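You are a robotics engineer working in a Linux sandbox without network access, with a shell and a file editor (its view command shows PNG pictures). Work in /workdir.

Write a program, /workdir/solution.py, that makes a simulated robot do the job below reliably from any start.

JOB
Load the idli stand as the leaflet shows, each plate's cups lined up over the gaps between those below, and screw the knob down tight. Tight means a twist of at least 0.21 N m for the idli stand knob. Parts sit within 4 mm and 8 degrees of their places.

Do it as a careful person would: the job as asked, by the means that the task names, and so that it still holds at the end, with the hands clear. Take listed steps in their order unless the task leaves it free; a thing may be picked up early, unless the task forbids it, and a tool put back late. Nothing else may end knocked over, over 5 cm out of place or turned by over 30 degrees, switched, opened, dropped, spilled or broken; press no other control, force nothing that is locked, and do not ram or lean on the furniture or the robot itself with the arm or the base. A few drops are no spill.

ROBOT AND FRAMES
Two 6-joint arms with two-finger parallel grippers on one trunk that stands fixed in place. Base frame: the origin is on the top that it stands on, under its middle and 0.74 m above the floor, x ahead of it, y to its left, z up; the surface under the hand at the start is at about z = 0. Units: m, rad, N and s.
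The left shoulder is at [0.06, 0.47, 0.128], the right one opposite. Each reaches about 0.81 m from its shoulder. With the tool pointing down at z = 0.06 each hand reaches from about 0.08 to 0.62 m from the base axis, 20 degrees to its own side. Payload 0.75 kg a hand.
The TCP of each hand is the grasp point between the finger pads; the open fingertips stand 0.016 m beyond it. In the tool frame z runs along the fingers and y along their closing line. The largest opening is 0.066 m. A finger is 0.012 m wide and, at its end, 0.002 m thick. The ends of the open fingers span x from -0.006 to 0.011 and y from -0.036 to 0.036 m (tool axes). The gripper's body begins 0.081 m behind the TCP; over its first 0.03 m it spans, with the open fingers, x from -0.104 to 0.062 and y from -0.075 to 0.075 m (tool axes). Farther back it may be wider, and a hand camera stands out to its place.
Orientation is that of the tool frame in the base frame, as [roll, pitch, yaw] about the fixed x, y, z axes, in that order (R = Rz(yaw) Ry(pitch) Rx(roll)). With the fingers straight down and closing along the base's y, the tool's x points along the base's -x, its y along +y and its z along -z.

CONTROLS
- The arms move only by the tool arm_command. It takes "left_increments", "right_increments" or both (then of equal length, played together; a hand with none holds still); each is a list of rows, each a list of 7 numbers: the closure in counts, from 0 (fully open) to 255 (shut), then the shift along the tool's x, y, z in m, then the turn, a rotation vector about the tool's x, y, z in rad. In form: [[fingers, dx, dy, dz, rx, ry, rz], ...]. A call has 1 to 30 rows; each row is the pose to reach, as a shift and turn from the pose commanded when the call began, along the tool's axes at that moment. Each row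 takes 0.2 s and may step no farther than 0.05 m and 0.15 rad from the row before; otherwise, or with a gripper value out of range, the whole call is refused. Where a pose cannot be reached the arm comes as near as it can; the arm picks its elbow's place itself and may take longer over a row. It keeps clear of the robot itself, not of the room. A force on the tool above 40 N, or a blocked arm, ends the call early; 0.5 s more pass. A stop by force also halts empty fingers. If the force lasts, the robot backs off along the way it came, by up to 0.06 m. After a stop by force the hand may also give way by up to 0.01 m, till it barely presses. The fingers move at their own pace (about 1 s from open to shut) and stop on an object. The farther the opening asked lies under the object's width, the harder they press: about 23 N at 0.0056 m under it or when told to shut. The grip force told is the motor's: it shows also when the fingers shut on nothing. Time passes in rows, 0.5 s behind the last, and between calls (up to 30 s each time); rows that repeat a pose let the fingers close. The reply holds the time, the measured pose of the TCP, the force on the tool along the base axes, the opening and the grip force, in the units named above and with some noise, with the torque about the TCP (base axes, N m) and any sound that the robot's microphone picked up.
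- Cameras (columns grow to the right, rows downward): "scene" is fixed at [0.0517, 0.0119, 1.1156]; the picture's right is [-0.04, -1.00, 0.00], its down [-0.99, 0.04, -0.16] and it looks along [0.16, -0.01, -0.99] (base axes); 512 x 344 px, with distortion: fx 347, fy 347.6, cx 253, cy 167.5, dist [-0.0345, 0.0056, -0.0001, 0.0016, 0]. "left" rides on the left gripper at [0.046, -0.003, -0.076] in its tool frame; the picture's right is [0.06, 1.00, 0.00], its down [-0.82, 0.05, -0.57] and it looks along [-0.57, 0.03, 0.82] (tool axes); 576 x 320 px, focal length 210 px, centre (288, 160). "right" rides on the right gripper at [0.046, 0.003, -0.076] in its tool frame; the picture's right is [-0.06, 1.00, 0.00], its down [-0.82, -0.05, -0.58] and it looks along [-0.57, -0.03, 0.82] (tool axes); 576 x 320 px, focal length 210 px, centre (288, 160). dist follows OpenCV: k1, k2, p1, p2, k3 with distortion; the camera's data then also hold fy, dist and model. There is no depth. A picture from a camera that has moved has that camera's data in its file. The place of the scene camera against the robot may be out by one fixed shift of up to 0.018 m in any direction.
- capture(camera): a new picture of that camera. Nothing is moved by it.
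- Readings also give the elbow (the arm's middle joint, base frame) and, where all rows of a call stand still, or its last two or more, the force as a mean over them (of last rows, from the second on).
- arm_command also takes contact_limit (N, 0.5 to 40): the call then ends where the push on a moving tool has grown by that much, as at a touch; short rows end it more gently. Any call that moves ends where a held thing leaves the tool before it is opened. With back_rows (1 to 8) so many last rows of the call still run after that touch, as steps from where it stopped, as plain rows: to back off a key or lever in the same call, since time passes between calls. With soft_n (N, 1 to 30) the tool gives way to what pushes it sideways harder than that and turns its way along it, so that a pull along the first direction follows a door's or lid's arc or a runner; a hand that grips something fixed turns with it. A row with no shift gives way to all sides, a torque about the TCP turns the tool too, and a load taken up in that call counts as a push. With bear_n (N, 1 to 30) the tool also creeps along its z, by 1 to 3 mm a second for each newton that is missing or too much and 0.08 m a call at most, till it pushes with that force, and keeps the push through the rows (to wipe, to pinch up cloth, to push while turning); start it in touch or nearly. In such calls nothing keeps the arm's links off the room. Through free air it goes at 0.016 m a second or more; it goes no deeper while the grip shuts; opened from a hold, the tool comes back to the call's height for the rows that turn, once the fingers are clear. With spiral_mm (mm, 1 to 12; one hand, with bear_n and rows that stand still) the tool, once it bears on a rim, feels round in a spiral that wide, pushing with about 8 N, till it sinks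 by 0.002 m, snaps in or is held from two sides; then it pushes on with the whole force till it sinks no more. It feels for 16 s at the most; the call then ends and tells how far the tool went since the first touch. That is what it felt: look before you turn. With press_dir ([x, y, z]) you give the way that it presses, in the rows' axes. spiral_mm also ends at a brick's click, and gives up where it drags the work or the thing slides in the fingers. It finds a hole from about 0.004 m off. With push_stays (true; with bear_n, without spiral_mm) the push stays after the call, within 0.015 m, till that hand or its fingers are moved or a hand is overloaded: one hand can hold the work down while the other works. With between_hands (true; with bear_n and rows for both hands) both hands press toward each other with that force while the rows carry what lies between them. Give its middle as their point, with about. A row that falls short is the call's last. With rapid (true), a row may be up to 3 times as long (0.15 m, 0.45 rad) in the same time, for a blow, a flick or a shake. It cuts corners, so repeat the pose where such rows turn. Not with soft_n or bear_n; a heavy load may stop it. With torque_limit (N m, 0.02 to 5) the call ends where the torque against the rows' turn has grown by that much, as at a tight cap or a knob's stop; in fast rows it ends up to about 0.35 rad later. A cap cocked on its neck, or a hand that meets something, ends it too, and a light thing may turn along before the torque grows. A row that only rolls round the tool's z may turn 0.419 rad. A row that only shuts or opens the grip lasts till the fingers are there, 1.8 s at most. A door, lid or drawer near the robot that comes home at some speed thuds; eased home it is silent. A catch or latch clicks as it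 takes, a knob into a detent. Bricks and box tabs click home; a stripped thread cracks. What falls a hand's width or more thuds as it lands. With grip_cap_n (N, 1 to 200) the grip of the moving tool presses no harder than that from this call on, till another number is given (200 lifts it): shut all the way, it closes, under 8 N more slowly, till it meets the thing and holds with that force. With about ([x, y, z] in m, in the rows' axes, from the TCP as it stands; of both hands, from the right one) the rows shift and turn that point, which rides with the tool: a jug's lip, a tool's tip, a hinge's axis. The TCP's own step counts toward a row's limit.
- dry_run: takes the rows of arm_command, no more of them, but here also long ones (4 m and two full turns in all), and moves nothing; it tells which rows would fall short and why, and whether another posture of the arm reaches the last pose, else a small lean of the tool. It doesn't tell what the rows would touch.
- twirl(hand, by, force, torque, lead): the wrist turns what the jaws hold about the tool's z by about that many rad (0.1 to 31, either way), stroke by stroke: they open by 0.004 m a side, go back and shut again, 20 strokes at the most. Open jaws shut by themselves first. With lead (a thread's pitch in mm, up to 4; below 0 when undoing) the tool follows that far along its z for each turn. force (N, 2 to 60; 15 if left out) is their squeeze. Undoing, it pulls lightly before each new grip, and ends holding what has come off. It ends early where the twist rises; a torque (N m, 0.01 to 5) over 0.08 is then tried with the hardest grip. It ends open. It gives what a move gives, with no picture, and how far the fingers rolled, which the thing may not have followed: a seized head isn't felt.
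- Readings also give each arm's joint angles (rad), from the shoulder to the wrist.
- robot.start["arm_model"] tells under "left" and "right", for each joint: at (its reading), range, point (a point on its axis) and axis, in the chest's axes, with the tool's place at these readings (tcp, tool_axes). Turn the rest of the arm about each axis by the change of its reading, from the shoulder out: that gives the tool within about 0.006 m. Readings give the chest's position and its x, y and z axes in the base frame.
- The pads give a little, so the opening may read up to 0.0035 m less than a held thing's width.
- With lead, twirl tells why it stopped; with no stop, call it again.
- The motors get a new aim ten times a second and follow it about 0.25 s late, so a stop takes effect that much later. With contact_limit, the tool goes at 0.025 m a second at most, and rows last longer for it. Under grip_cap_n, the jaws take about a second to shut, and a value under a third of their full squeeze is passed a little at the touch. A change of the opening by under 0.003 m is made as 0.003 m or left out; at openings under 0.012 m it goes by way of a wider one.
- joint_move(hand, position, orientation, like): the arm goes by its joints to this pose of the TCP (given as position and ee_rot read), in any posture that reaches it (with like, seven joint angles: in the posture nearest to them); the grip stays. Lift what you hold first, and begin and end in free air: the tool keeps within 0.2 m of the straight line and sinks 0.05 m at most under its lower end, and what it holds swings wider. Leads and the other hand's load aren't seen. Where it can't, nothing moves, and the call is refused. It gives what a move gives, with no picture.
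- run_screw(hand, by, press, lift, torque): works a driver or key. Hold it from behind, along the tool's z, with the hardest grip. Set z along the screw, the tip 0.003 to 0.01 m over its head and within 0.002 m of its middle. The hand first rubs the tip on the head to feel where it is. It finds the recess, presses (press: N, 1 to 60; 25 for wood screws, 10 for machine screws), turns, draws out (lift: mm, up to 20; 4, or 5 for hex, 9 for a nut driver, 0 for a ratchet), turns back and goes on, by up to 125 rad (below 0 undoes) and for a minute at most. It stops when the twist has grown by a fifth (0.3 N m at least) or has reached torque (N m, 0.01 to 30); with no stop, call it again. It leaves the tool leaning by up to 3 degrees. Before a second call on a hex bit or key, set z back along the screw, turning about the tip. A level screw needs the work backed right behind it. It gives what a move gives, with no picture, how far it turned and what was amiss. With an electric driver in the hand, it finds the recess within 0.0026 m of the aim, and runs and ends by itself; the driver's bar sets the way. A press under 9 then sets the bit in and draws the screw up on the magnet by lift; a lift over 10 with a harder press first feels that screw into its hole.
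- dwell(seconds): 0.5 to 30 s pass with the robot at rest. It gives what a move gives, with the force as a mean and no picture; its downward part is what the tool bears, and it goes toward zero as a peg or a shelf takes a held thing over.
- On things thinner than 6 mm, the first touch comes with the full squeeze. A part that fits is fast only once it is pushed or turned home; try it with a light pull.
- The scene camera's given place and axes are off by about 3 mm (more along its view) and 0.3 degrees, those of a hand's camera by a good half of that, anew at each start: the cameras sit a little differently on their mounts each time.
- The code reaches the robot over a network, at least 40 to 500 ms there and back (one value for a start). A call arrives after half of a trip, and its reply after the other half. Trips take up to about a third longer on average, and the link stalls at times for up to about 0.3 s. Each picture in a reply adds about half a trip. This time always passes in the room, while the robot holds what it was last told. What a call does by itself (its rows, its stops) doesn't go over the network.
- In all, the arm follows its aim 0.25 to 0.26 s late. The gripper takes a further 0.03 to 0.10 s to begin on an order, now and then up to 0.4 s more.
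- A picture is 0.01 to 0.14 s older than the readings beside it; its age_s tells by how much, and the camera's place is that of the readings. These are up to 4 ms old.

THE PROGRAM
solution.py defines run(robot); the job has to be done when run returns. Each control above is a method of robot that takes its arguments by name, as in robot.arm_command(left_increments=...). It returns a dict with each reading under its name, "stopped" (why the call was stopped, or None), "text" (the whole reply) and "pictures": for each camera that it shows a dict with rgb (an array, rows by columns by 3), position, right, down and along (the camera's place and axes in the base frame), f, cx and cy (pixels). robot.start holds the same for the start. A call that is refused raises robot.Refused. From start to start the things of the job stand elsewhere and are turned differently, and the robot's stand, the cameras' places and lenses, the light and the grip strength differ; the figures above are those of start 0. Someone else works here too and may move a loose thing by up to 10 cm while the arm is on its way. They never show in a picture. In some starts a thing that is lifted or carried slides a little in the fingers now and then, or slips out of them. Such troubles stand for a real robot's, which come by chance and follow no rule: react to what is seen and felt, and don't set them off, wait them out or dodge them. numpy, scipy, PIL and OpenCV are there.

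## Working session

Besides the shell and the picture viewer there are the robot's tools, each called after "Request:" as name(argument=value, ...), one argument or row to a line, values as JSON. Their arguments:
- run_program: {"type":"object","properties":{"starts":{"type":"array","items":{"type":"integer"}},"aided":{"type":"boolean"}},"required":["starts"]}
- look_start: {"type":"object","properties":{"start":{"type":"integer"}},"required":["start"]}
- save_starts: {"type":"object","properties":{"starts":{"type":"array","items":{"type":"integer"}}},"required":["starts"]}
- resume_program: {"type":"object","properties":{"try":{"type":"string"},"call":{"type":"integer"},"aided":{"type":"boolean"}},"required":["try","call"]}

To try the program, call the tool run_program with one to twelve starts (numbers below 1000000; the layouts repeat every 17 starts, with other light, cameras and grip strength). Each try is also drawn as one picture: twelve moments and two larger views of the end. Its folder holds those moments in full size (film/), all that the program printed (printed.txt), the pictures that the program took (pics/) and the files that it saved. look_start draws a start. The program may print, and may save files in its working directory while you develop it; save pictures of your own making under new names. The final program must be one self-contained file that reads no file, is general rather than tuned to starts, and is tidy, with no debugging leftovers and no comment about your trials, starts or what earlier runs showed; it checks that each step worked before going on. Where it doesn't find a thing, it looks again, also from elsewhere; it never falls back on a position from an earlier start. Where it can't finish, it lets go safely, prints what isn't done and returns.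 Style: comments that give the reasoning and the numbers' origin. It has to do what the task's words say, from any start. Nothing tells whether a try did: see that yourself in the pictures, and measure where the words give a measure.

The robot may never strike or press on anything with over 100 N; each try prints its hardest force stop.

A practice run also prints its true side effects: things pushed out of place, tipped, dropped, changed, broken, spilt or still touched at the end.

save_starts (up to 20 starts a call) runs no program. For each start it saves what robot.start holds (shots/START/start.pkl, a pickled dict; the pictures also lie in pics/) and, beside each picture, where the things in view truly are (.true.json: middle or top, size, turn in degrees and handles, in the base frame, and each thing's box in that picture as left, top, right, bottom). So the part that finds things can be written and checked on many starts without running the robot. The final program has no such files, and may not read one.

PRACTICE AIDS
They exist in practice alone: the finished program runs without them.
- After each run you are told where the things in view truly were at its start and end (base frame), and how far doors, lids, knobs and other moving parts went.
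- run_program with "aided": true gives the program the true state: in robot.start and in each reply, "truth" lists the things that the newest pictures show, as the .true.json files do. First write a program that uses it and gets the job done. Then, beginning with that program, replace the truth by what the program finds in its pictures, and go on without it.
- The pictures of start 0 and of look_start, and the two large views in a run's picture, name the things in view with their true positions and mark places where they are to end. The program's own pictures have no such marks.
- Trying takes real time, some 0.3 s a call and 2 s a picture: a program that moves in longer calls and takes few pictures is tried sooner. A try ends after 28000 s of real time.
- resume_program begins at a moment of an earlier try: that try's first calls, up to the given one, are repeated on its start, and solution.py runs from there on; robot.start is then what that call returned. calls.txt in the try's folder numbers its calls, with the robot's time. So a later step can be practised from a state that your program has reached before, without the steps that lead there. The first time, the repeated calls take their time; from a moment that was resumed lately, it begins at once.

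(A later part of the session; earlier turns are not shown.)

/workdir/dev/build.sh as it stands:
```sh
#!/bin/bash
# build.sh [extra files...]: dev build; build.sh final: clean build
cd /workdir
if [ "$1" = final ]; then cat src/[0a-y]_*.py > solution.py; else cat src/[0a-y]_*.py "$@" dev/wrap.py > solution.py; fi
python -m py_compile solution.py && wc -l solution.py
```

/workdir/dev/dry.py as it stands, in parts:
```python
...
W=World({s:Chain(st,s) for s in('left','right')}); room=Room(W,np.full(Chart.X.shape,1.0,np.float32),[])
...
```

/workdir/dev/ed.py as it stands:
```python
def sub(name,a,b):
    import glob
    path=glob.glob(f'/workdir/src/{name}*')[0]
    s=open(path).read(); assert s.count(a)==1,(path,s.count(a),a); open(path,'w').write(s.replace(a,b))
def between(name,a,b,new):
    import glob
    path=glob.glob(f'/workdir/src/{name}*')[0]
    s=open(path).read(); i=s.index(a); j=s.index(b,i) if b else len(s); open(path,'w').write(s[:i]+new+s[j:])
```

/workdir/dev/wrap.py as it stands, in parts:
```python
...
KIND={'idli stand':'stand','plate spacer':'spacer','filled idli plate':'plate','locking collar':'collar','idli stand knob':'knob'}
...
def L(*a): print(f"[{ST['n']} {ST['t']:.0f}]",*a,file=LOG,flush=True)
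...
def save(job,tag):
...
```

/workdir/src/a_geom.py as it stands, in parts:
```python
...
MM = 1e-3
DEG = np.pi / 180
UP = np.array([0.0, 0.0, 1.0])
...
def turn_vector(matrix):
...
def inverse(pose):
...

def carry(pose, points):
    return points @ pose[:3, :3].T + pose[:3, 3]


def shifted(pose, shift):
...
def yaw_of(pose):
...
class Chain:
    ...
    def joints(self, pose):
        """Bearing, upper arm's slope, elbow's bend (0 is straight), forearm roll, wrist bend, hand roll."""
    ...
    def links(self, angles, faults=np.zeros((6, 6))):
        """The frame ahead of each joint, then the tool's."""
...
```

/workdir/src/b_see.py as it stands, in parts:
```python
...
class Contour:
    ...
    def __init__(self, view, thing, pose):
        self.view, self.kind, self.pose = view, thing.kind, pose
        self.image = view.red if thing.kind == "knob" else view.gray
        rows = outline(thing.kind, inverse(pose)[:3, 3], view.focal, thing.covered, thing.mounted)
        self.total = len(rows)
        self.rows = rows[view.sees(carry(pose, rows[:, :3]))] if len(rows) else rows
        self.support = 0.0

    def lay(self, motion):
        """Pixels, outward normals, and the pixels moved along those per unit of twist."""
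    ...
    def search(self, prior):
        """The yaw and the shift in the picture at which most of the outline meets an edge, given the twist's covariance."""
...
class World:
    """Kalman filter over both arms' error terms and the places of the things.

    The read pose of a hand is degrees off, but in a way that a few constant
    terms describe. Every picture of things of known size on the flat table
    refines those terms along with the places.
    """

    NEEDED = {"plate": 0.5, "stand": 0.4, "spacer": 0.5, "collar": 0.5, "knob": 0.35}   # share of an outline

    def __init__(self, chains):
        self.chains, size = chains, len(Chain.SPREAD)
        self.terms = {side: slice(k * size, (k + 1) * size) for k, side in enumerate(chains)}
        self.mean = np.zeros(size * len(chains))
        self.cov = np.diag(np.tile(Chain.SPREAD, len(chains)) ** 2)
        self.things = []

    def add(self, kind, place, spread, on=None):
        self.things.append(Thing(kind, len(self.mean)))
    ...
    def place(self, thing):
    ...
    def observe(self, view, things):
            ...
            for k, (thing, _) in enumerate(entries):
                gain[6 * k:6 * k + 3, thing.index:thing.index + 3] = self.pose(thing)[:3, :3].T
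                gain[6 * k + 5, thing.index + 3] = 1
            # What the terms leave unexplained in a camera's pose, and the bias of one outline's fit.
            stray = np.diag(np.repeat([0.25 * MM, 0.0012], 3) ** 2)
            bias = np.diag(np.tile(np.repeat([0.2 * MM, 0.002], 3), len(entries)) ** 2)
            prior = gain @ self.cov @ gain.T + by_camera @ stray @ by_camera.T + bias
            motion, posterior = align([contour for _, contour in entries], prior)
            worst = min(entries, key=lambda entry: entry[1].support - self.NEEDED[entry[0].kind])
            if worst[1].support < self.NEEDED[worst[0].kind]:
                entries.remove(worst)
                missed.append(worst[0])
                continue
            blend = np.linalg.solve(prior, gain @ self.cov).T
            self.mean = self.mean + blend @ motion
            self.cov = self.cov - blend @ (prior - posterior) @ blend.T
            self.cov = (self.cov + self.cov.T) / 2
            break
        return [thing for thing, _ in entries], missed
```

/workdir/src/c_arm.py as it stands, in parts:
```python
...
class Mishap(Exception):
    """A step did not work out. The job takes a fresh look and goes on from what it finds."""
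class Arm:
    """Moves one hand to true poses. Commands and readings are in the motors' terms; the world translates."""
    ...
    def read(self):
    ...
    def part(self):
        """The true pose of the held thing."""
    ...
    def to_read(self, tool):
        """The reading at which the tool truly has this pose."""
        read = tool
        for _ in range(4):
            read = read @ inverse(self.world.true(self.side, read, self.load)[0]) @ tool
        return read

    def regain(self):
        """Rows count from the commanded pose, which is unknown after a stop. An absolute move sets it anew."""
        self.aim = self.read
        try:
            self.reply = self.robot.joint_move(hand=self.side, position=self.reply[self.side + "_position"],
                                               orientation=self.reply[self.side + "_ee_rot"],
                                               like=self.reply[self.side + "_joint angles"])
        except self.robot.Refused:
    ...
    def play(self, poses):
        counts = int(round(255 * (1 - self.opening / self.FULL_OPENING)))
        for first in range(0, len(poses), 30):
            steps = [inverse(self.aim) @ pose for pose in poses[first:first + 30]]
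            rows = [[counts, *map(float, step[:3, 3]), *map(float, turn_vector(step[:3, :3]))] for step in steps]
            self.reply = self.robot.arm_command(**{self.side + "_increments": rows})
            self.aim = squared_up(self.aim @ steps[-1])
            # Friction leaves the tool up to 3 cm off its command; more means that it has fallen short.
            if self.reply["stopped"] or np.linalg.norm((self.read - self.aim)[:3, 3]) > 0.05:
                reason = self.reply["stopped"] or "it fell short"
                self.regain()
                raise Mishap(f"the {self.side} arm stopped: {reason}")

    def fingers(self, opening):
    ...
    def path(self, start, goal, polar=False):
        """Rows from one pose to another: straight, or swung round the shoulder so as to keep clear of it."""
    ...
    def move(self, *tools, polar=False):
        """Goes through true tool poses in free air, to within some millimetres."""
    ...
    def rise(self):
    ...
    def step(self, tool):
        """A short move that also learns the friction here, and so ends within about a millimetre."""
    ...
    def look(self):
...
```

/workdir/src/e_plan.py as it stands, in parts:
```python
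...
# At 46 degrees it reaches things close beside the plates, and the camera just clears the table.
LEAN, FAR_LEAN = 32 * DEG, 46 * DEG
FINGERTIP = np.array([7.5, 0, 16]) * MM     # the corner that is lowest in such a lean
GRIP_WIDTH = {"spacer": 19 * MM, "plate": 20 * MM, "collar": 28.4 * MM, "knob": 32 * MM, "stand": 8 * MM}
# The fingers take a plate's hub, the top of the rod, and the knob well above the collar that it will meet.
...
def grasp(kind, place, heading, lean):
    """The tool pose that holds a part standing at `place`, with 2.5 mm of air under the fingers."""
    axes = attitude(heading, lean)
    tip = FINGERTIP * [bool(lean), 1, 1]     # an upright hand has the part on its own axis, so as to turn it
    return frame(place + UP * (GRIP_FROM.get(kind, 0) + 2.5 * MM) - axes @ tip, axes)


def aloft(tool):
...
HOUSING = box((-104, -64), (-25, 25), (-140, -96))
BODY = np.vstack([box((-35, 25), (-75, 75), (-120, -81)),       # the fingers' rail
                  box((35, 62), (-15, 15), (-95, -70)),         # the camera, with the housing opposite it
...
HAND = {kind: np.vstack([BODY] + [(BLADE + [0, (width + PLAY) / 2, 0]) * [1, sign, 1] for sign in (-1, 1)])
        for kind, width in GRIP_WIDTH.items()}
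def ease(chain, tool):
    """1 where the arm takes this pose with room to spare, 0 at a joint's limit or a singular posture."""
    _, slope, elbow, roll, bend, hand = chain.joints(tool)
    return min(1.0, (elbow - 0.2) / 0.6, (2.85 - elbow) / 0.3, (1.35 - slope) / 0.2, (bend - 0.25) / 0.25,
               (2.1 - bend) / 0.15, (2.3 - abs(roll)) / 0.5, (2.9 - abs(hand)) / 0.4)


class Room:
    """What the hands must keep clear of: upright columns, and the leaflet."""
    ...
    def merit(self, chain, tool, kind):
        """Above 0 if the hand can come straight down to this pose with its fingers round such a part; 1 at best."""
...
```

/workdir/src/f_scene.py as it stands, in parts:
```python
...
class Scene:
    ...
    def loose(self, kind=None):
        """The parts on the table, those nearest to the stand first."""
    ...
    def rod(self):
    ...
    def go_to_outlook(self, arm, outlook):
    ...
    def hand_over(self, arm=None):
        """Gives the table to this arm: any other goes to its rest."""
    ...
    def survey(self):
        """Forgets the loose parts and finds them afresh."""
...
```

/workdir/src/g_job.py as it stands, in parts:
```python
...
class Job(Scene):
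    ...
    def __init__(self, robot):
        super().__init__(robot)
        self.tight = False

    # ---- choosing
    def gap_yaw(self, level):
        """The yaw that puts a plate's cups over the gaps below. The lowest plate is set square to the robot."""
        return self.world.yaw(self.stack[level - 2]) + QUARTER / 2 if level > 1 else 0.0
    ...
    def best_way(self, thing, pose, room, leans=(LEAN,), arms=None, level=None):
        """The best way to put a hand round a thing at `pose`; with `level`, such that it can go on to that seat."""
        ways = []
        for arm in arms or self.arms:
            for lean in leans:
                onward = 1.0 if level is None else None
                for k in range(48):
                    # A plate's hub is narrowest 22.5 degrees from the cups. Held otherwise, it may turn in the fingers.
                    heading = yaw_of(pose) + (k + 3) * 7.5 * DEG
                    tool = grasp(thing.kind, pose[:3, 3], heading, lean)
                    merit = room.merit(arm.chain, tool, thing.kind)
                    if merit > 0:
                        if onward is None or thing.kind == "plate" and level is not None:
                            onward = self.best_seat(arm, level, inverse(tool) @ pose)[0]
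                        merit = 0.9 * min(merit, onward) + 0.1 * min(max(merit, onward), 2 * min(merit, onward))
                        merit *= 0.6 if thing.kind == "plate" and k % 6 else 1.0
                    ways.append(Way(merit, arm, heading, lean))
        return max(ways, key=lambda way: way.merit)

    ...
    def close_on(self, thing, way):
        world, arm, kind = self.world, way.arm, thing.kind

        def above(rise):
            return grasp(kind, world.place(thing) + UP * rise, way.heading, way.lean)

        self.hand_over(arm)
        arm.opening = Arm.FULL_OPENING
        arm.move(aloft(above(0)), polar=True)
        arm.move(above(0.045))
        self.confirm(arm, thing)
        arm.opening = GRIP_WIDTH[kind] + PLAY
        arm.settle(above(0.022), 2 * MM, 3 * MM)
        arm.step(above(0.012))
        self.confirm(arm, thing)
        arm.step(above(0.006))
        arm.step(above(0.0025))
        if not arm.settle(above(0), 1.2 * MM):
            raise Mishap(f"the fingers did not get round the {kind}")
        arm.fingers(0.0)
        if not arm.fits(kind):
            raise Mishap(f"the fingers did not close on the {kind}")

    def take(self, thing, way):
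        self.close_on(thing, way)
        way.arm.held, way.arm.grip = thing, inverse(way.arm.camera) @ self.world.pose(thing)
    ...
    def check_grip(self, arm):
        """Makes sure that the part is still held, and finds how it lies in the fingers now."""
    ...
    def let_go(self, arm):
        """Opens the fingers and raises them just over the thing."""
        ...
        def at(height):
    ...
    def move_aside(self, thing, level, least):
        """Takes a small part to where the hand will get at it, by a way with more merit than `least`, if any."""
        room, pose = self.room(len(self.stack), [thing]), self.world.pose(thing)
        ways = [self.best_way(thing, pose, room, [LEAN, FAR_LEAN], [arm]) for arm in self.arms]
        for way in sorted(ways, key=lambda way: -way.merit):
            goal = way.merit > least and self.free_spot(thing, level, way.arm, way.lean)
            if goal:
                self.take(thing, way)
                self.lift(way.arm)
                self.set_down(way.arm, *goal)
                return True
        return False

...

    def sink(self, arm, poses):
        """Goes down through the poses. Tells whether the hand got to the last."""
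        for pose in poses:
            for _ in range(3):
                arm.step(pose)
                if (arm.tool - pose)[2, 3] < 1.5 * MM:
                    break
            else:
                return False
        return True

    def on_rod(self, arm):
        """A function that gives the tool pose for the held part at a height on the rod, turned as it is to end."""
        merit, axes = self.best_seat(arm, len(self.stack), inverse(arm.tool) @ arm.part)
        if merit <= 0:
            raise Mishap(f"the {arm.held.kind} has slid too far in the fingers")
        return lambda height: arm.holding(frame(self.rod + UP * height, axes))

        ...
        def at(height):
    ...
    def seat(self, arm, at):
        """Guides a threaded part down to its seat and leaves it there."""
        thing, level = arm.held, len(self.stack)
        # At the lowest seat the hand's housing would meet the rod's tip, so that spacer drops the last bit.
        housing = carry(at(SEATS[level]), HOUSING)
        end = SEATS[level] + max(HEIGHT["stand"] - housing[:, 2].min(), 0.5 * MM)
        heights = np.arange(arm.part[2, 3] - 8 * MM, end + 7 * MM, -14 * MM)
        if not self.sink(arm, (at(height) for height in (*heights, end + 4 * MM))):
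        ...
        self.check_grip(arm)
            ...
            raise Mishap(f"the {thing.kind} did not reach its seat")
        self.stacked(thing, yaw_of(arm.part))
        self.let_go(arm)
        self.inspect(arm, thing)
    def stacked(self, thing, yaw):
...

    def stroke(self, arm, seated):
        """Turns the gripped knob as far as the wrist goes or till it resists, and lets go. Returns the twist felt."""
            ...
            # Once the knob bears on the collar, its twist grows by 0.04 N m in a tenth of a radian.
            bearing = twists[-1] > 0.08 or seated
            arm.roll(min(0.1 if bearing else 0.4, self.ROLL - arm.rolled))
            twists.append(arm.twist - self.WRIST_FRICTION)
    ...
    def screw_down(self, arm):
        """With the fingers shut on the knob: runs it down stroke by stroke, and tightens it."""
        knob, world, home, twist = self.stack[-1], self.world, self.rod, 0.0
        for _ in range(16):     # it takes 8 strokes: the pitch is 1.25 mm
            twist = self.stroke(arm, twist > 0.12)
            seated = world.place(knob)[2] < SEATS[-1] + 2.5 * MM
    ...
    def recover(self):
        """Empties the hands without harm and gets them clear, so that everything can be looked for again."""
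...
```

```bash
cd /workdir && cat > dev/dry2.py <<'E'
exec(open('dev/dry.py').read().split("if __name__")[0])
import collections
T=[]
for side,p,h,lean,m,n,t in D:
    tx=t['text']; mm=re.search(r"fall short: row ([\d, ]+) \(row (\d+): ([^;]+); short by ([\d.]+) m",tx)
    ch=W.chains[side]; tool=grasp('spacer',p,h,lean); q=ch.joints(tool); pts=carry(tool,HAND['spacer'])
    d=np.linalg.norm(pts[:,:2]-ch.shoulder[:2],axis=1).min()
    kind=0 if not mm else 1 if 'body' in mm[3] and int(mm[2])==n else 2 if 'body' in mm[3] else 3
    T.append((m,kind,d,q[2],lean/DEG,np.linalg.norm(p[:2]),q[5],q[4],q[3],ch.joints(aloft(tool))[4],ch.joints(aloft(tool))[5]))
    if m>0 and kind>1 and d>.12: print(side,p[:2],round(h/DEG),round(lean/DEG),'%.2f'%m,q,ch.joints(aloft(tool)),n,tx[22:110])
T=np.array(T); T=T[T[:,0]>0]
for lean in(-32,0,32,46):
    S=T[abs(T[:,4]-lean)<1]; print('lean',lean,' '.join(f"{lo:.3f}:{((S[:,1]==1)&k).sum()}/{k.sum()}" for lo in np.arange(.08,.17,.01) for k in[(S[:,2]>=lo)&(S[:,2]<lo+.01)]), 'far',((S[:,1]==1)&(S[:,2]>.17)).sum())
    print('   elbow',' '.join(f"{lo:.2f}:{((S[:,1]==1)&k).sum()}/{k.sum()}" for lo in np.arange(2.1,2.7,.05) for k in[(S[:,3]>=lo)&(S[:,3]<lo+.05)]))
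print('near mast',(T[:,5]<.14).sum(),((T[:,5]<.14)&(T[:,1]>0)).sum())
E
python dev/dry2.py | tail -50
```

```text
left [0.27 0.51] 130 46 0.23 [-0.26  0.47  2.04  0.44  1.35 -2.79] [-0.26  0.08  1.73  0.47  1.99 -2.47] 10 hort: row 8, 9, 10 (row 8: joint 6 at its end (1 is at the shoulder); short by 0.004 m a
left [0.28 0.33] 131 0 0.10 [-0.55  0.16  2.19  0.    0.79 -2.84] [-0.55 -0.12  1.77  0.    1.5  -2.84] 10 hort: row 8, 9, 10 (row 8: joint 6 at its end (1 is at the shoulder); short by 0.001 m a
left [0.21 0.57] 161 32 0.29 [ 0.26  0.23  2.24  0.32  1.16 -2.76] [ 0.26 -0.14  1.83  0.32  1.91 -2.52] 10 hort: row 7, 8, 9, 10 (row 7: joint 6 at its end (1 is at the shoulder); short by 0.009 
left [0.29 0.47] 106 32 0.86 [-0.38  0.3   2.15  0.49  1.11 -2.53] [-0.38 -0.05  1.75  0.45  1.78 -2.2 ] 10 hort: row 9, 10 (row 9: joint 6 at its end (1 is at the shoulder); short by 0.002 m and 
left [0.3  0.57] 155 0 0.95 [ 0.4   0.16  2.19  0.    0.79 -2.31] [ 0.4  -0.12  1.77  0.    1.5  -2.31] 9 hort: row 6, 7, 8, 9 (row 6: joint 6 at its end (1 is at the shoulder); short by 0.012 m
left [0.4  0.33] 133 0 0.42 [-0.4   0.45  1.78  0.    0.91 -2.71] [-0.4   0.23  1.39  0.    1.52 -2.71] 10 hort: row 8, 9, 10 (row 8: joint 6 at its end (1 is at the shoulder); short by 0.003 m a
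left [0.28 0.49] 129 0 0.96 [ 0.1   0.03  2.34  0.    0.77 -2.15] [ 0.1  -0.27  1.88  0.    1.53 -2.15] 9 hort: row 7, 8, 9 (row 7: joint 6 at its end (1 is at the shoulder); short by 0.005 m an
left [0.29 0.51] 168 0 0.32 [ 0.18  0.08  2.29  0.    0.77 -2.75] [ 0.18 -0.22  1.84  0.    1.51 -2.75] 10 hort: row 7, 8, 9, 10 (row 7: joint 6 at its end (1 is at the shoulder); short by 0.006 
left [0.25 0.54] 149 0 0.96 [ 0.37 -0.02  2.4   0.    0.77 -2.24] [ 0.37 -0.33  1.93  0.    1.54 -2.24] 10 hort: row 7, 8, 9, 10 (row 7: joint 6 at its end (1 is at the shoulder); short by 0.009 
right [ 0.28 -0.49] -121 0 0.96 [-0.1   0.04  2.33 -0.    0.77  2.02] [-0.1  -0.26  1.88 -0.    1.52  2.02] 10 short: row 8, 9, 10 (row 8: joint 6 at its end (1 is at the shoulder); short by 0.004 m 
right [ 0.42 -0.59] -137 46 0.22 [-0.04  0.85  1.34 -0.54  1.58  2.52] [-0.04  0.61  1.02 -0.62  2.06  2.21] 10 short: row 7, 8, 9, 10 (row 7: joint 6 at its end (1 is at the shoulder); short by 0.014
right [ 0.27 -0.39] -139 0 0.19 [ 0.37  0.06  2.31 -0.    0.77  2.8 ] [ 0.37 -0.24  1.86 -0.    1.52  2.8 ] 10 short: row 7, 8, 9, 10 (row 7: joint 6 at its end (1 is at the shoulder); short by 0.004
right [ 0.27 -0.42] -118 32 0.32 [ 0.51  0.34  2.09 -0.31  1.21  2.75] [ 0.51  0.    1.7  -0.31  1.91  2.53] 10 short: row 8, 9, 10 (row 8: joint 6 at its end (1 is at the shoulder); short by 0.002 m 
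right [ 0.38 -0.23] -126 0 0.10 [ 0.63  0.52  1.67 -0.    0.95  2.84] [ 0.63  0.32  1.27 -0.    1.54  2.84] 9 short: row 7, 8, 9 (row 7: joint 6 at its end (1 is at the shoulder); short by 0.002 m a
right [ 0.46 -0.54] -141 32 0.20 [ 0.    0.81  1.28 -0.34  1.51  2.57] [ 0.    0.64  0.86 -0.38  2.06  2.36] 10 short: row 7, 8, 9, 10 (row 7: joint 6 at its end (1 is at the shoulder); short by 0.011
right [ 0.29 -0.32] -108 32 0.20 [ 0.78  0.5   1.83 -0.25  1.33  2.8 ] [ 0.78  0.22  1.46 -0.26  1.96  2.63] 10 short: row 9, 10 (row 9: joint 6 at its end (1 is at the shoulder); short by 0.002 m and
right [ 0.59 -0.5 ] -156 -32 0.96 [-0.19  0.67  1.57  0.65  0.52  2.03] [-0.19  0.42  1.19  0.35  1.08  2.45] 10 short: row 7, 8, 9, 10 (row 7: joint 6 at its end (1 is at the shoulder); short by 0.014
right [ 0.33 -0.5 ] -113 32 0.95 [ 0.2   0.4   1.99 -0.5   1.14  2.48] [ 0.2   0.09  1.61 -0.46  1.76  2.16] 10 short: row 8, 9, 10 (row 8: joint 6 at its end (1 is at the shoulder); short by 0.005 m 
right [ 0.28 -0.46] -143 32 0.03 [ 0.24  0.38  2.03 -0.22  1.26  2.86] [ 0.24  0.05  1.65 -0.23  1.95  2.71] 10 short: row 7, 8, 9, 10 (row 7: joint 6 at its end (1 is at the shoulder); short by 0.004
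right [ 0.23 -0.59] -128 32 0.95 [-0.15  0.18  2.32 -0.57  1.02  2.48] [-0.15 -0.21  1.89 -0.49  1.74  2.07] 10 short: row 8, 9, 10 (row 8: joint 6 at its end (1 is at the shoulder); short by 0.008 m 
right [ 0.23 -0.45] -127 32 0.15 [ 0.43  0.25  2.22 -0.28  1.19  2.82] [ 0.43 -0.12  1.81 -0.27  1.93  2.61] 9 short: row 7, 8, 9 (row 7: joint 6 at its end (1 is at the shoulder); short by 0.003 m a
right [ 0.48 -0.47] -111 0 0.96 [ 0.    0.6   1.55 -0.    1.    1.94] [ 0.    0.42  1.15 -0.    1.58  1.94] 10 short: row 9, 10 (row 9: joint 6 at its end (1 is at the shoulder); short by 0.003 m and
right [ 0.32 -0.38] -138 0 0.35 [ 0.33  0.2   2.15 -0.    0.8   2.74] [ 0.33 -0.08  1.73 -0.    1.49  2.74] 10 short: row 7, 8, 9, 10 (row 7: joint 6 at its end (1 is at the shoulder); short by 0.004
right [ 0.33 -0.51] -141 32 0.42 [ 0.08  0.49  1.85 -0.31  1.29  2.71] [ 0.08  0.2   1.48 -0.32  1.92  2.51] 10 short: row 7, 8, 9, 10 (row 7: joint 6 at its end (1 is at the shoulder); short by 0.007
right [ 0.27 -0.54] -113 32 0.95 [ 0.12  0.22  2.26 -0.56  1.04  2.48] [ 0.12 -0.15  1.84 -0.48  1.74  2.09] 10 short: row 8, 9, 10 (row 8: joint 6 at its end (1 is at the shoulder); short by 0.006 m 
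right [ 0.26 -0.54] -153 32 0.23 [-0.06  0.33  2.1  -0.29  1.22  2.79] [-0.06 -0.01  1.71 -0.29  1.92  2.58] 10 short: row 7, 8, 9, 10 (row 7: joint 6 at its end (1 is at the shoulder); short by 0.007
right [ 0.17 -0.59] -170 46 0.03 [-0.34  0.38  2.2  -0.38  1.31  2.87] [-0.34 -0.06  1.87 -0.41  2.03  2.57] 10 short: row 7, 8, 9, 10 (row 7: joint 6 at its end (1 is at the shoulder); short by 0.008
right [ 0.35 -0.25] -108 32 0.07 [ 0.8   0.74  1.41 -0.24  1.51  2.76] [ 0.8   0.54  1.01 -0.27  2.08  2.61] 10 short: row 9, 10 (row 9: joint 6 at its end (1 is at the shoulder); short by 0.002 m and
right [ 0.48 -0.24] -123 -32 0.78 [0.36 0.54 1.8  0.78 0.45 1.86] [0.36 0.25 1.42 0.37 1.03 2.4 ] 9 short: row 7, 8, 9 (row 7: joint 6 at its end (1 is at the shoulder); short by 0.004 m a
right [ 0.33 -0.54] -161 32 0.14 [-0.1   0.54  1.77 -0.23  1.36  2.82] [-0.1   0.27  1.4  -0.24  1.98  2.67] 10 short: row 7, 8, 9, 10 (row 7: joint 6 at its end (1 is at the shoulder); short by 0.008
right [ 0.25 -0.6 ] -138 32 0.86 [-0.2   0.27  2.19 -0.5   1.09  2.54] [-0.2  -0.09  1.79 -0.45  1.78  2.19] 10 short: row 7, 8, 9, 10 (row 7: joint 6 at its end (1 is at the shoulder); short by 0.012
right [ 0.48 -0.55] -112 32 0.96 [ 0.04  0.75  1.4  -0.52  1.29  2.22] [ 0.04  0.55  1.   -0.52  1.81  1.93] 10 short: row 8, 9, 10 (row 8: joint 6 at its end (1 is at the shoulder); short by 0.01 m a
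right [ 0.26 -0.54] -134 32 0.63 [ 0.01  0.27  2.19 -0.43  1.13  2.63] [ 0.01 -0.09  1.79 -0.4   1.83  2.32] 10 short: row 7, 8, 9, 10 (row 7: joint 6 at its end (1 is at the shoulder); short by 0.009
right [ 0.29 -0.4 ] -114 46 0.18 [ 0.61  0.55  1.89 -0.38  1.43  2.8 ] [ 0.61  0.2   1.59 -0.43  2.04  2.55] 10 short: row 8, 9, 10 (row 8: joint 6 at its end (1 is at the shoulder); short by 0.002 m 
right [ 0.46 -0.32] -142 -32 0.11 [0.25 0.41 2.02 0.85 0.29 1.96] [0.25 0.07 1.63 0.27 0.94 2.63] 10 short: row 7, 8, 9, 10 (row 7: joint 6 at its end (1 is at the shoulder); short by 0.006
right [ 0.26 -0.58] -177 32 0.02 [-0.34  0.4   2.   -0.21  1.27  2.87] [-0.34  0.08  1.62 -0.22  1.96  2.72] 10 short: row 6, 7, 8, 9, 10 (row 6: joint 6 at its end (1 is at the shoulder); short by 0.
right [ 0.47 -0.48] -145 0 0.95 [-0.04  0.55  1.63 -0.    0.96  2.5 ] [-0.04  0.35  1.24 -0.    1.55  2.5 ] 10 short: row 7, 8, 9, 10 (row 7: joint 6 at its end (1 is at the shoulder); short by 0.01 
right [ 0.24 -0.5 ] -123 32 0.54 [ 0.25  0.21  2.27 -0.41  1.12  2.66] [ 0.25 -0.16  1.85 -0.38  1.86  2.36] 11 short: row 9, 10, 11 (row 9: joint 6 at its end (1 is at the shoulder); short by 0.003 m
right [ 0.41 -0.54] -141 32 0.72 [-0.01  0.67  1.54 -0.35  1.39  2.59] [-0.01  0.44  1.17 -0.38  1.96  2.38] 10 short: row 7, 8, 9, 10 (row 7: joint 6 at its end (1 is at the shoulder); short by 0.011
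right [ 0.48 -0.32] -119 -32 0.97 [0.13 0.52 1.84 0.85 0.61 1.54] [0.13 0.22 1.46 0.48 1.15 2.08] 11 short: row 9, 10, 11 (row 9: joint 6 at its end (1 is at the shoulder); short by 0.004 m
right [ 0.21 -0.6 ] -171 46 0.06 [-0.34  0.47  2.05 -0.36  1.38  2.85] [-0.34  0.07  1.74 -0.39  2.04  2.59] 10 short: row 7, 8, 9, 10 (row 7: joint 6 at its end (1 is at the shoulder); short by 0.008
lean -32 0.080:0/1 0.090:19/20 0.100:18/29 0.110:9/17 0.120:3/25 0.130:0/10 0.140:0/15 0.150:0/19 0.160:0/11 far 0
   elbow 2.10:0/9 2.15:0/16 2.20:0/18 2.25:1/25 2.30:13/28 2.35:21/32 2.40:8/12 2.45:3/8 2.50:2/7 2.55:1/3 2.60:0/1 2.65:0/0 2.70:0/0
lean 0 0.080:16/21 0.090:12/21 0.100:3/13 0.110:0/19 0.120:0/32 0.130:0/22 0.140:0/21 0.150:0/22 0.160:0/11 far 0
   elbow 2.10:0/6 2.15:0/8 2.20:0/5 2.25:0/22 2.30:0/37 2.35:0/38 2.40:0/35 2.45:12/28 2.50:21/26 2.55:1/1 2.60:0/0 2.65:0/0 2.70:0/0
lean 32 0.080:13/22 0.090:13/24 0.100:13/36 0.110:7/19 0.120:0/20 0.130:0/28 0.140:0/19 0.150:0/18 0.160:0/19 far 0
   elbow 2.10:0/20 2.15:0/19 2.20:0/21 2.25:0/27 2.30:5/26 2.35:8/28 2.40:19/38 2.45:11/21 2.50:4/16 2.55:2/9 2.60:1/11 2.65:0/4 2.70:0/0
lean 46 0.080:4/5 0.090:5/7 0.100:5/7 0.110:1/5 0.120:0/7 0.130:0/8 0.140:0/11 0.150:0/6 0.160:0/5 far 0
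   elbow 2.10:0/9 2.15:0/6 2.20:0/9 2.25:0/8 2.30:2/7 2.35:3/11 2.40:2/7 2.45:2/3 2.50:4/6 2.55:2/4 2.60:0/2 2.65:0/0 2.70:0/2
near mast 11 0
```

```bash
cd /workdir && cat > dev/dry3.py <<'E'
exec(open('dev/dry.py').read().split("if __name__")[0])
X=[];Y=[];LE=[];MM_=[]
for side,p,h,lean,m,n,t in D:
    tx=t['text']; mm=re.search(r"fall short: row ([\d, ]+) \(row (\d+): ([^;]+); short by ([\d.]+) m",tx)
    if mm and not('body' in mm[3]): continue
    ch=W.chains[side]; tool=grasp('spacer',p,h,lean)
    if np.linalg.norm((p-ch.shoulder)[:2])>.26 or np.linalg.norm(p[:2])<.2: continue
    q=ch.joints(tool); L=ch.links(q); X.append((tool,ch.shoulder,L[2][:3,3],q)); Y.append(bool(mm)); LE.append(round(lean/DEG)); MM_.append(m)
Y=np.array(Y); LE=np.array(LE); print(len(Y),Y.sum())
def best(f):
    o=np.argsort(f); c=np.cumsum(~Y[o])+(Y.sum()-np.cumsum(Y[o])); k=c.argmin(); return c[k],f[o][k]
res=[]
T=np.array([x[0] for x in X]); S=np.array([x[1] for x in X])
for x in np.arange(-.1,.07,.01):
  for y in (0,.025,.05,.075):
    for z in np.arange(-.24,.02,.01):
      P=[T@np.array([x,s*y,z,1]) for s in(1,-1)]
      for zz in (None,.05,.08,.1,.128,.16):
        f=np.min([np.linalg.norm((p[:,:3]-S)[:,:2],axis=1) if zz is None else np.linalg.norm(p[:,:3]-S*[1,1,0]-[0,0,zz],axis=1) for p in P],axis=0)
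        res.append((*best(f),round(x,2),y,round(z,2),zz))
for r in sorted(res,key=lambda r:r[0])[:8]: print(r)
E
python dev/dry3.py
```

```text
851 318
(np.int64(39), np.float64(0.16938174018864033), np.float64(-0.0), 0.025, np.float64(-0.08), 0.05)
(np.int64(40), np.float64(0.169285811055745), np.float64(-0.0), 0.025, np.float64(-0.07), 0.05)
(np.int64(43), np.float64(0.16646160112366462), np.float64(-0.0), 0.025, np.float64(-0.08), 0.08)
(np.int64(44), np.float64(0.1669546047341702), np.float64(-0.0), 0.025, np.float64(-0.07), None)
(np.int64(44), np.float64(0.16741181779909423), np.float64(-0.0), 0.025, np.float64(-0.07), 0.08)
(np.int64(46), np.float64(0.16509012160880127), np.float64(-0.0), 0.025, np.float64(-0.08), None)
(np.int64(46), np.float64(0.16925107989896646), np.float64(-0.0), 0.025, np.float64(-0.07), 0.1)
(np.int64(48), np.float64(0.16529785086849516), np.float64(0.01), 0.025, np.float64(-0.07), 0.05)
```

```bash
cd /workdir && cat >> dev/dry3.py <<'E'
P=[T@np.array([0,s*.025,-.08,1]) for s in(1,-1)]
f=np.min([np.linalg.norm((p[:,:3]-S)[:,:2],axis=1) for p in P],axis=0)
print(' '.join(f"{lo:.3f}:{Y[k].sum()}/{k.sum()}" for lo in np.arange(.14,.23,.005) for k in[(f>=lo)&(f<lo+.005)]))
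c=(P[0]+P[1])[:,:3]/2-S; a=np.degrees(np.arctan2(-c[:,1]*np.sign(S[:,1]),c[:,0]))
for k in np.where(Y&(f>.172))[0]: print('fail',round(f[k],3),round(a[k]),LE[k],X[k][3][1:],'tcp r %.3f'%np.linalg.norm((T[k,:3,3]-S[k])[:2]),'m %.2f'%MM_[k])
E
python dev/dry3.py | tail -n +10
```

```text
0.140:35/35 0.145:39/40 0.150:24/29 0.155:36/45 0.160:24/35 0.165:15/45 0.170:5/42 0.175:1/33 0.180:0/39 0.185:0/37 0.190:0/37 0.195:0/35 0.200:0/34 0.205:0/38 0.210:0/25 0.215:0/25 0.220:0/25 0.225:0/15
fail 0.172 -29 -32 [0.22 2.31 0.14 1.16 0.15] tcp r 0.139 m 0.67
fail 0.174 -59 46 [ 0.36  2.24  0.27  1.32 -2.95] tcp r 0.140 m -0.17
fail 0.176 -33 -32 [ 0.23  2.29 -0.22  1.15 -0.24] tcp r 0.151 m 0.86
```

```bash
cd /workdir && python - <<'E'
exec(open('dev/ed.py').read())
# close-range threshold
sub('b','''            worst = min(entries, key=lambda entry: entry[1].support - self.NEEDED[entry[0].kind])
            if worst[1].support < self.NEEDED[worst[0].kind]:
''','''            worst = min(entries, key=lambda entry: entry[1].support - entry[1].needed)
            if worst[1].support < worst[1].needed:
''')
sub('b','''    NEEDED = {"plate": 0.5, "stand": 0.4, "spacer": 0.5, "collar": 0.5, "knob": 0.35}   # share of an outline

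''','')
sub('b','''        self.support = 0.0

    def lay''','''        self.support = 0.0     # the share of these points that have found an edge
        self.needed = {"stand": 0.4, "knob": 0.35}.get(thing.kind, 0.5)
        if thing.kind == "plate" and np.linalg.norm(pose[:3, 3]) < 0.17:
            self.needed = 0.3     # from so near, the glare of the cups' walls reverses many edges

    def lay''')
# out of reach
sub('c','''            # Friction leaves the tool up to 3 cm off its command; more means that it has fallen short.
            if self.reply["stopped"] or np.linalg.norm((self.read - self.aim)[:3, 3]) > 0.05:
                reason = self.reply["stopped"] or "it fell short"
''','''            # Friction leaves the tool up to 3 cm off its command; more means that it has fallen short.
            short = "out of reach" in self.reply["text"] or np.linalg.norm((self.read - self.aim)[:3, 3]) > 0.05
            if self.reply["stopped"] or short:
                reason = self.reply["stopped"] or "it fell short"
''')
sub('e','''    _, slope, elbow, roll, bend, hand = chain.joints(tool)
    return min(1.0, (elbow - 0.2) / 0.6, (2.85 - elbow) / 0.3, (1.35 - slope) / 0.2, (bend - 0.25) / 0.25,
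               (2.1 - bend) / 0.15, (2.3 - abs(roll)) / 0.5, (2.9 - abs(hand)) / 0.4)
''','''    _, slope, elbow, roll, bend, hand = chain.joints(tool)
    # The robot keeps the palm 0.175 m from the shoulder's axis, as dry runs show.
    palm = np.linalg.norm((carry(tool, PALM) - chain.shoulder)[:, :2], axis=1).min()
    return min(1.0, (elbow - 0.2) / 0.6, (2.85 - elbow) / 0.3, (1.35 - slope) / 0.2, (bend - 0.25) / 0.25,
               (2.1 - bend) / 0.15, (2.3 - abs(roll)) / 0.5, (2.9 - abs(hand)) / 0.4, (palm - 0.175) / 0.025)
''')
sub('e','''BODY = np.vstack(''','''PALM = np.array([[0, -25, -80], [0, 25, -80]]) * MM
BODY = np.vstack(''')
sub('e','''LEAN, FAR_LEAN = 32 * DEG, 46 * DEG
FINGERTIP = np.array([7.5, 0, 16]) * MM     # the corner that is lowest in such a lean
''','''# Leaning the other way by 38 degrees, its housing does.
LEAN, FAR_LEAN, BACK_LEAN = 32 * DEG, 46 * DEG, -38 * DEG
''')
sub('e','''    tip = FINGERTIP * [bool(lean), 1, 1]     # an upright hand has the part on its own axis, so as to turn it
''','''    # The fingertip's lowest corner goes on the part's axis; an upright hand's own axis does, so as to turn it.
    tip = np.array([7.5 if lean > 0 else -4.5 if lean < 0 else 0, 0, 16]) * MM
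''')
sub('g','[LEAN, FAR_LEAN], [arm])','[LEAN, FAR_LEAN, BACK_LEAN], [arm])')
between('g','''        heights = np.arange(arm.part[2, 3] - 8 * MM''','''        self.stacked(thing, yaw_of(arm.part))
        self.let_go(arm)''','''        for _ in range(4):
            heights = np.arange(arm.part[2, 3] - 8 * MM, end + 7 * MM, -14 * MM)
            self.sink(arm, (at(height) for height in (*heights, end + 4 * MM)), 3 * MM)
            # If the hand was stopped, the part may have slid in the fingers and be down already.
            self.check_grip(arm)
            if arm.part[2, 3] < end + 7 * MM:
                break
        else:
            raise Mishap(f"the {thing.kind} did not go down the rod")
        self.sink(arm, [at(end + 2 * MM), at(end)])     # what is left of that, it slides by itself
''')
between('g','''    def sink(self''','''    def on_rod''','''    def sink(self, arm, poses, slack=1.5 * MM):
        """Goes down through the poses, unless the hand stalls more than `slack` over one. Tells whether it got there."""
        for pose in poses:
            left = [np.inf] * 2
            while left[-1] > slack:
                if left[-1] > min(left[:-2], default=np.inf) - 0.5 * MM:     # two steps have gained nothing
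                    return False
                arm.step(pose)
                left.append((arm.tool - pose)[2, 3])
        return True

''')
E
python - <<'E'
import numpy as np
left=[np.inf]*2
print(left[-1] > min(left[:-2], default=np.inf) - 0.5)
E
```

```text
False
```

```bash
cd /workdir && python - <<'E'
exec(open('dev/ed.py').read())
sub('g','''            left = [np.inf] * 2
''','''            left = [np.inf] * 3
''')
sub('g','''left[-1] > min(left[:-2], default=np.inf) - 0.5 * MM:''','''left[-1] > left[-3] - 0.5 * MM:''')
sub('g','''        self.tight = False

''','''        self.tight = False
        self.bearing = False     # whether the knob has been felt to bear on the collar
        self.barred = []         # tool poses at which a grasp has failed

''')
sub('g','''                    merit = room.merit(arm.chain, tool, thing.kind)
''','''                    merit = room.merit(arm.chain, tool, thing.kind) - any(alike(tool, other) for other in self.barred)
''')
sub('g','''        self.hand_over(arm)
        arm.opening = Arm.FULL_OPENING
        arm.move(aloft(above(0)), polar=True)
''','''        self.hand_over(arm)
        self.barred.append(above(0))     # unless it succeeds
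        arm.opening = Arm.FULL_OPENING
        arm.move(aloft(above(0)), polar=True)
''')
sub('g','''            raise Mishap(f"the fingers did not close on the {kind}")

''','''            raise Mishap(f"the fingers did not close on the {kind}")
        self.barred.pop()

''')
sub('a','''def carry(''','''def alike(pose, other):
    return np.linalg.norm((pose - other)[:3, 3]) < 15 * MM and np.linalg.norm(turn_vector(pose.T[:3, :3] @ other[:3, :3])) < 0.2


def carry(''')
sub('g','def stroke(self, arm, seated):','def stroke(self, arm):')
sub('g','''            bearing = twists[-1] > 0.08 or seated
''','''            self.bearing |= min(twists[-2:]) > 0.11
            bearing = self.bearing or twists[-1] > 0.08
''')
sub('g','''        knob, world, home, twist = self.stack[-1], self.world, self.rod, 0.0
''','''        knob, world, home = self.stack[-1], self.world, self.rod
''')
sub('g','self.stroke(arm, twist > 0.12)','self.stroke(arm)')
E
cat > dev/x3.py <<'E'

def run(robot):
    job=Job(robot); job.survey(); W=job.world; rng=np.random.default_rng(int(abs(job.rod[0])*1e5))
    for thing in [t for t in job.loose() if t.kind!='plate']:
        try:
            room=job.room(0,[thing]); way=job.best_way(thing,W.pose(thing),room,[LEAN*(thing.kind!='knob')])
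            if way.merit<.2: continue
            arm=way.arm; p0=W.place(thing); job.take(thing,way); arm.step(shifted(arm.tool,UP*.012)); arm.move(shifted(arm.tool,UP*.02))
            # open during the rise
            poses=arm.path(arm.aim,arm.to_read(aloft(arm.tool))); k=next(i for i,p in enumerate(poses) if p[2,3]>rng.uniform(.07,.11))
            rows=[[255 if i<k else 90,*map(float,s[:3,3]),*map(float,turn_vector(s[:3,:3]))] for i,p in enumerate(poses) for s in [inverse(arm.aim)@p]]
            arm.reply=robot.arm_command(**{arm.side+'_increments':rows}); arm.held=None; arm.opening=.066; arm.regain(); arm.fingers(.066); arm.rise(); robot.dwell(seconds=3); robot.capture(camera='scene')
            W.things.remove(thing)
            L('DROP',thing.kind,p0,' | '.join(f"{t['centre']} y{t['yaw']} t{t['tilt']}" for t in ST['truth'] if KIND.get(t['name'])==thing.kind))
        except Mishap: job.recover()
    save(job,'dropped')
    for outlooks in job.ROUNDS:
        for arm in job.arms:
            job.hand_over(arm)
            for o in outlooks: job.go_to_outlook(arm,o); job.look(arm)
    job.hand_over(); save(job,'end')
E
dev/build.sh dev/x3.py
```

```text
1615 solution.py
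```

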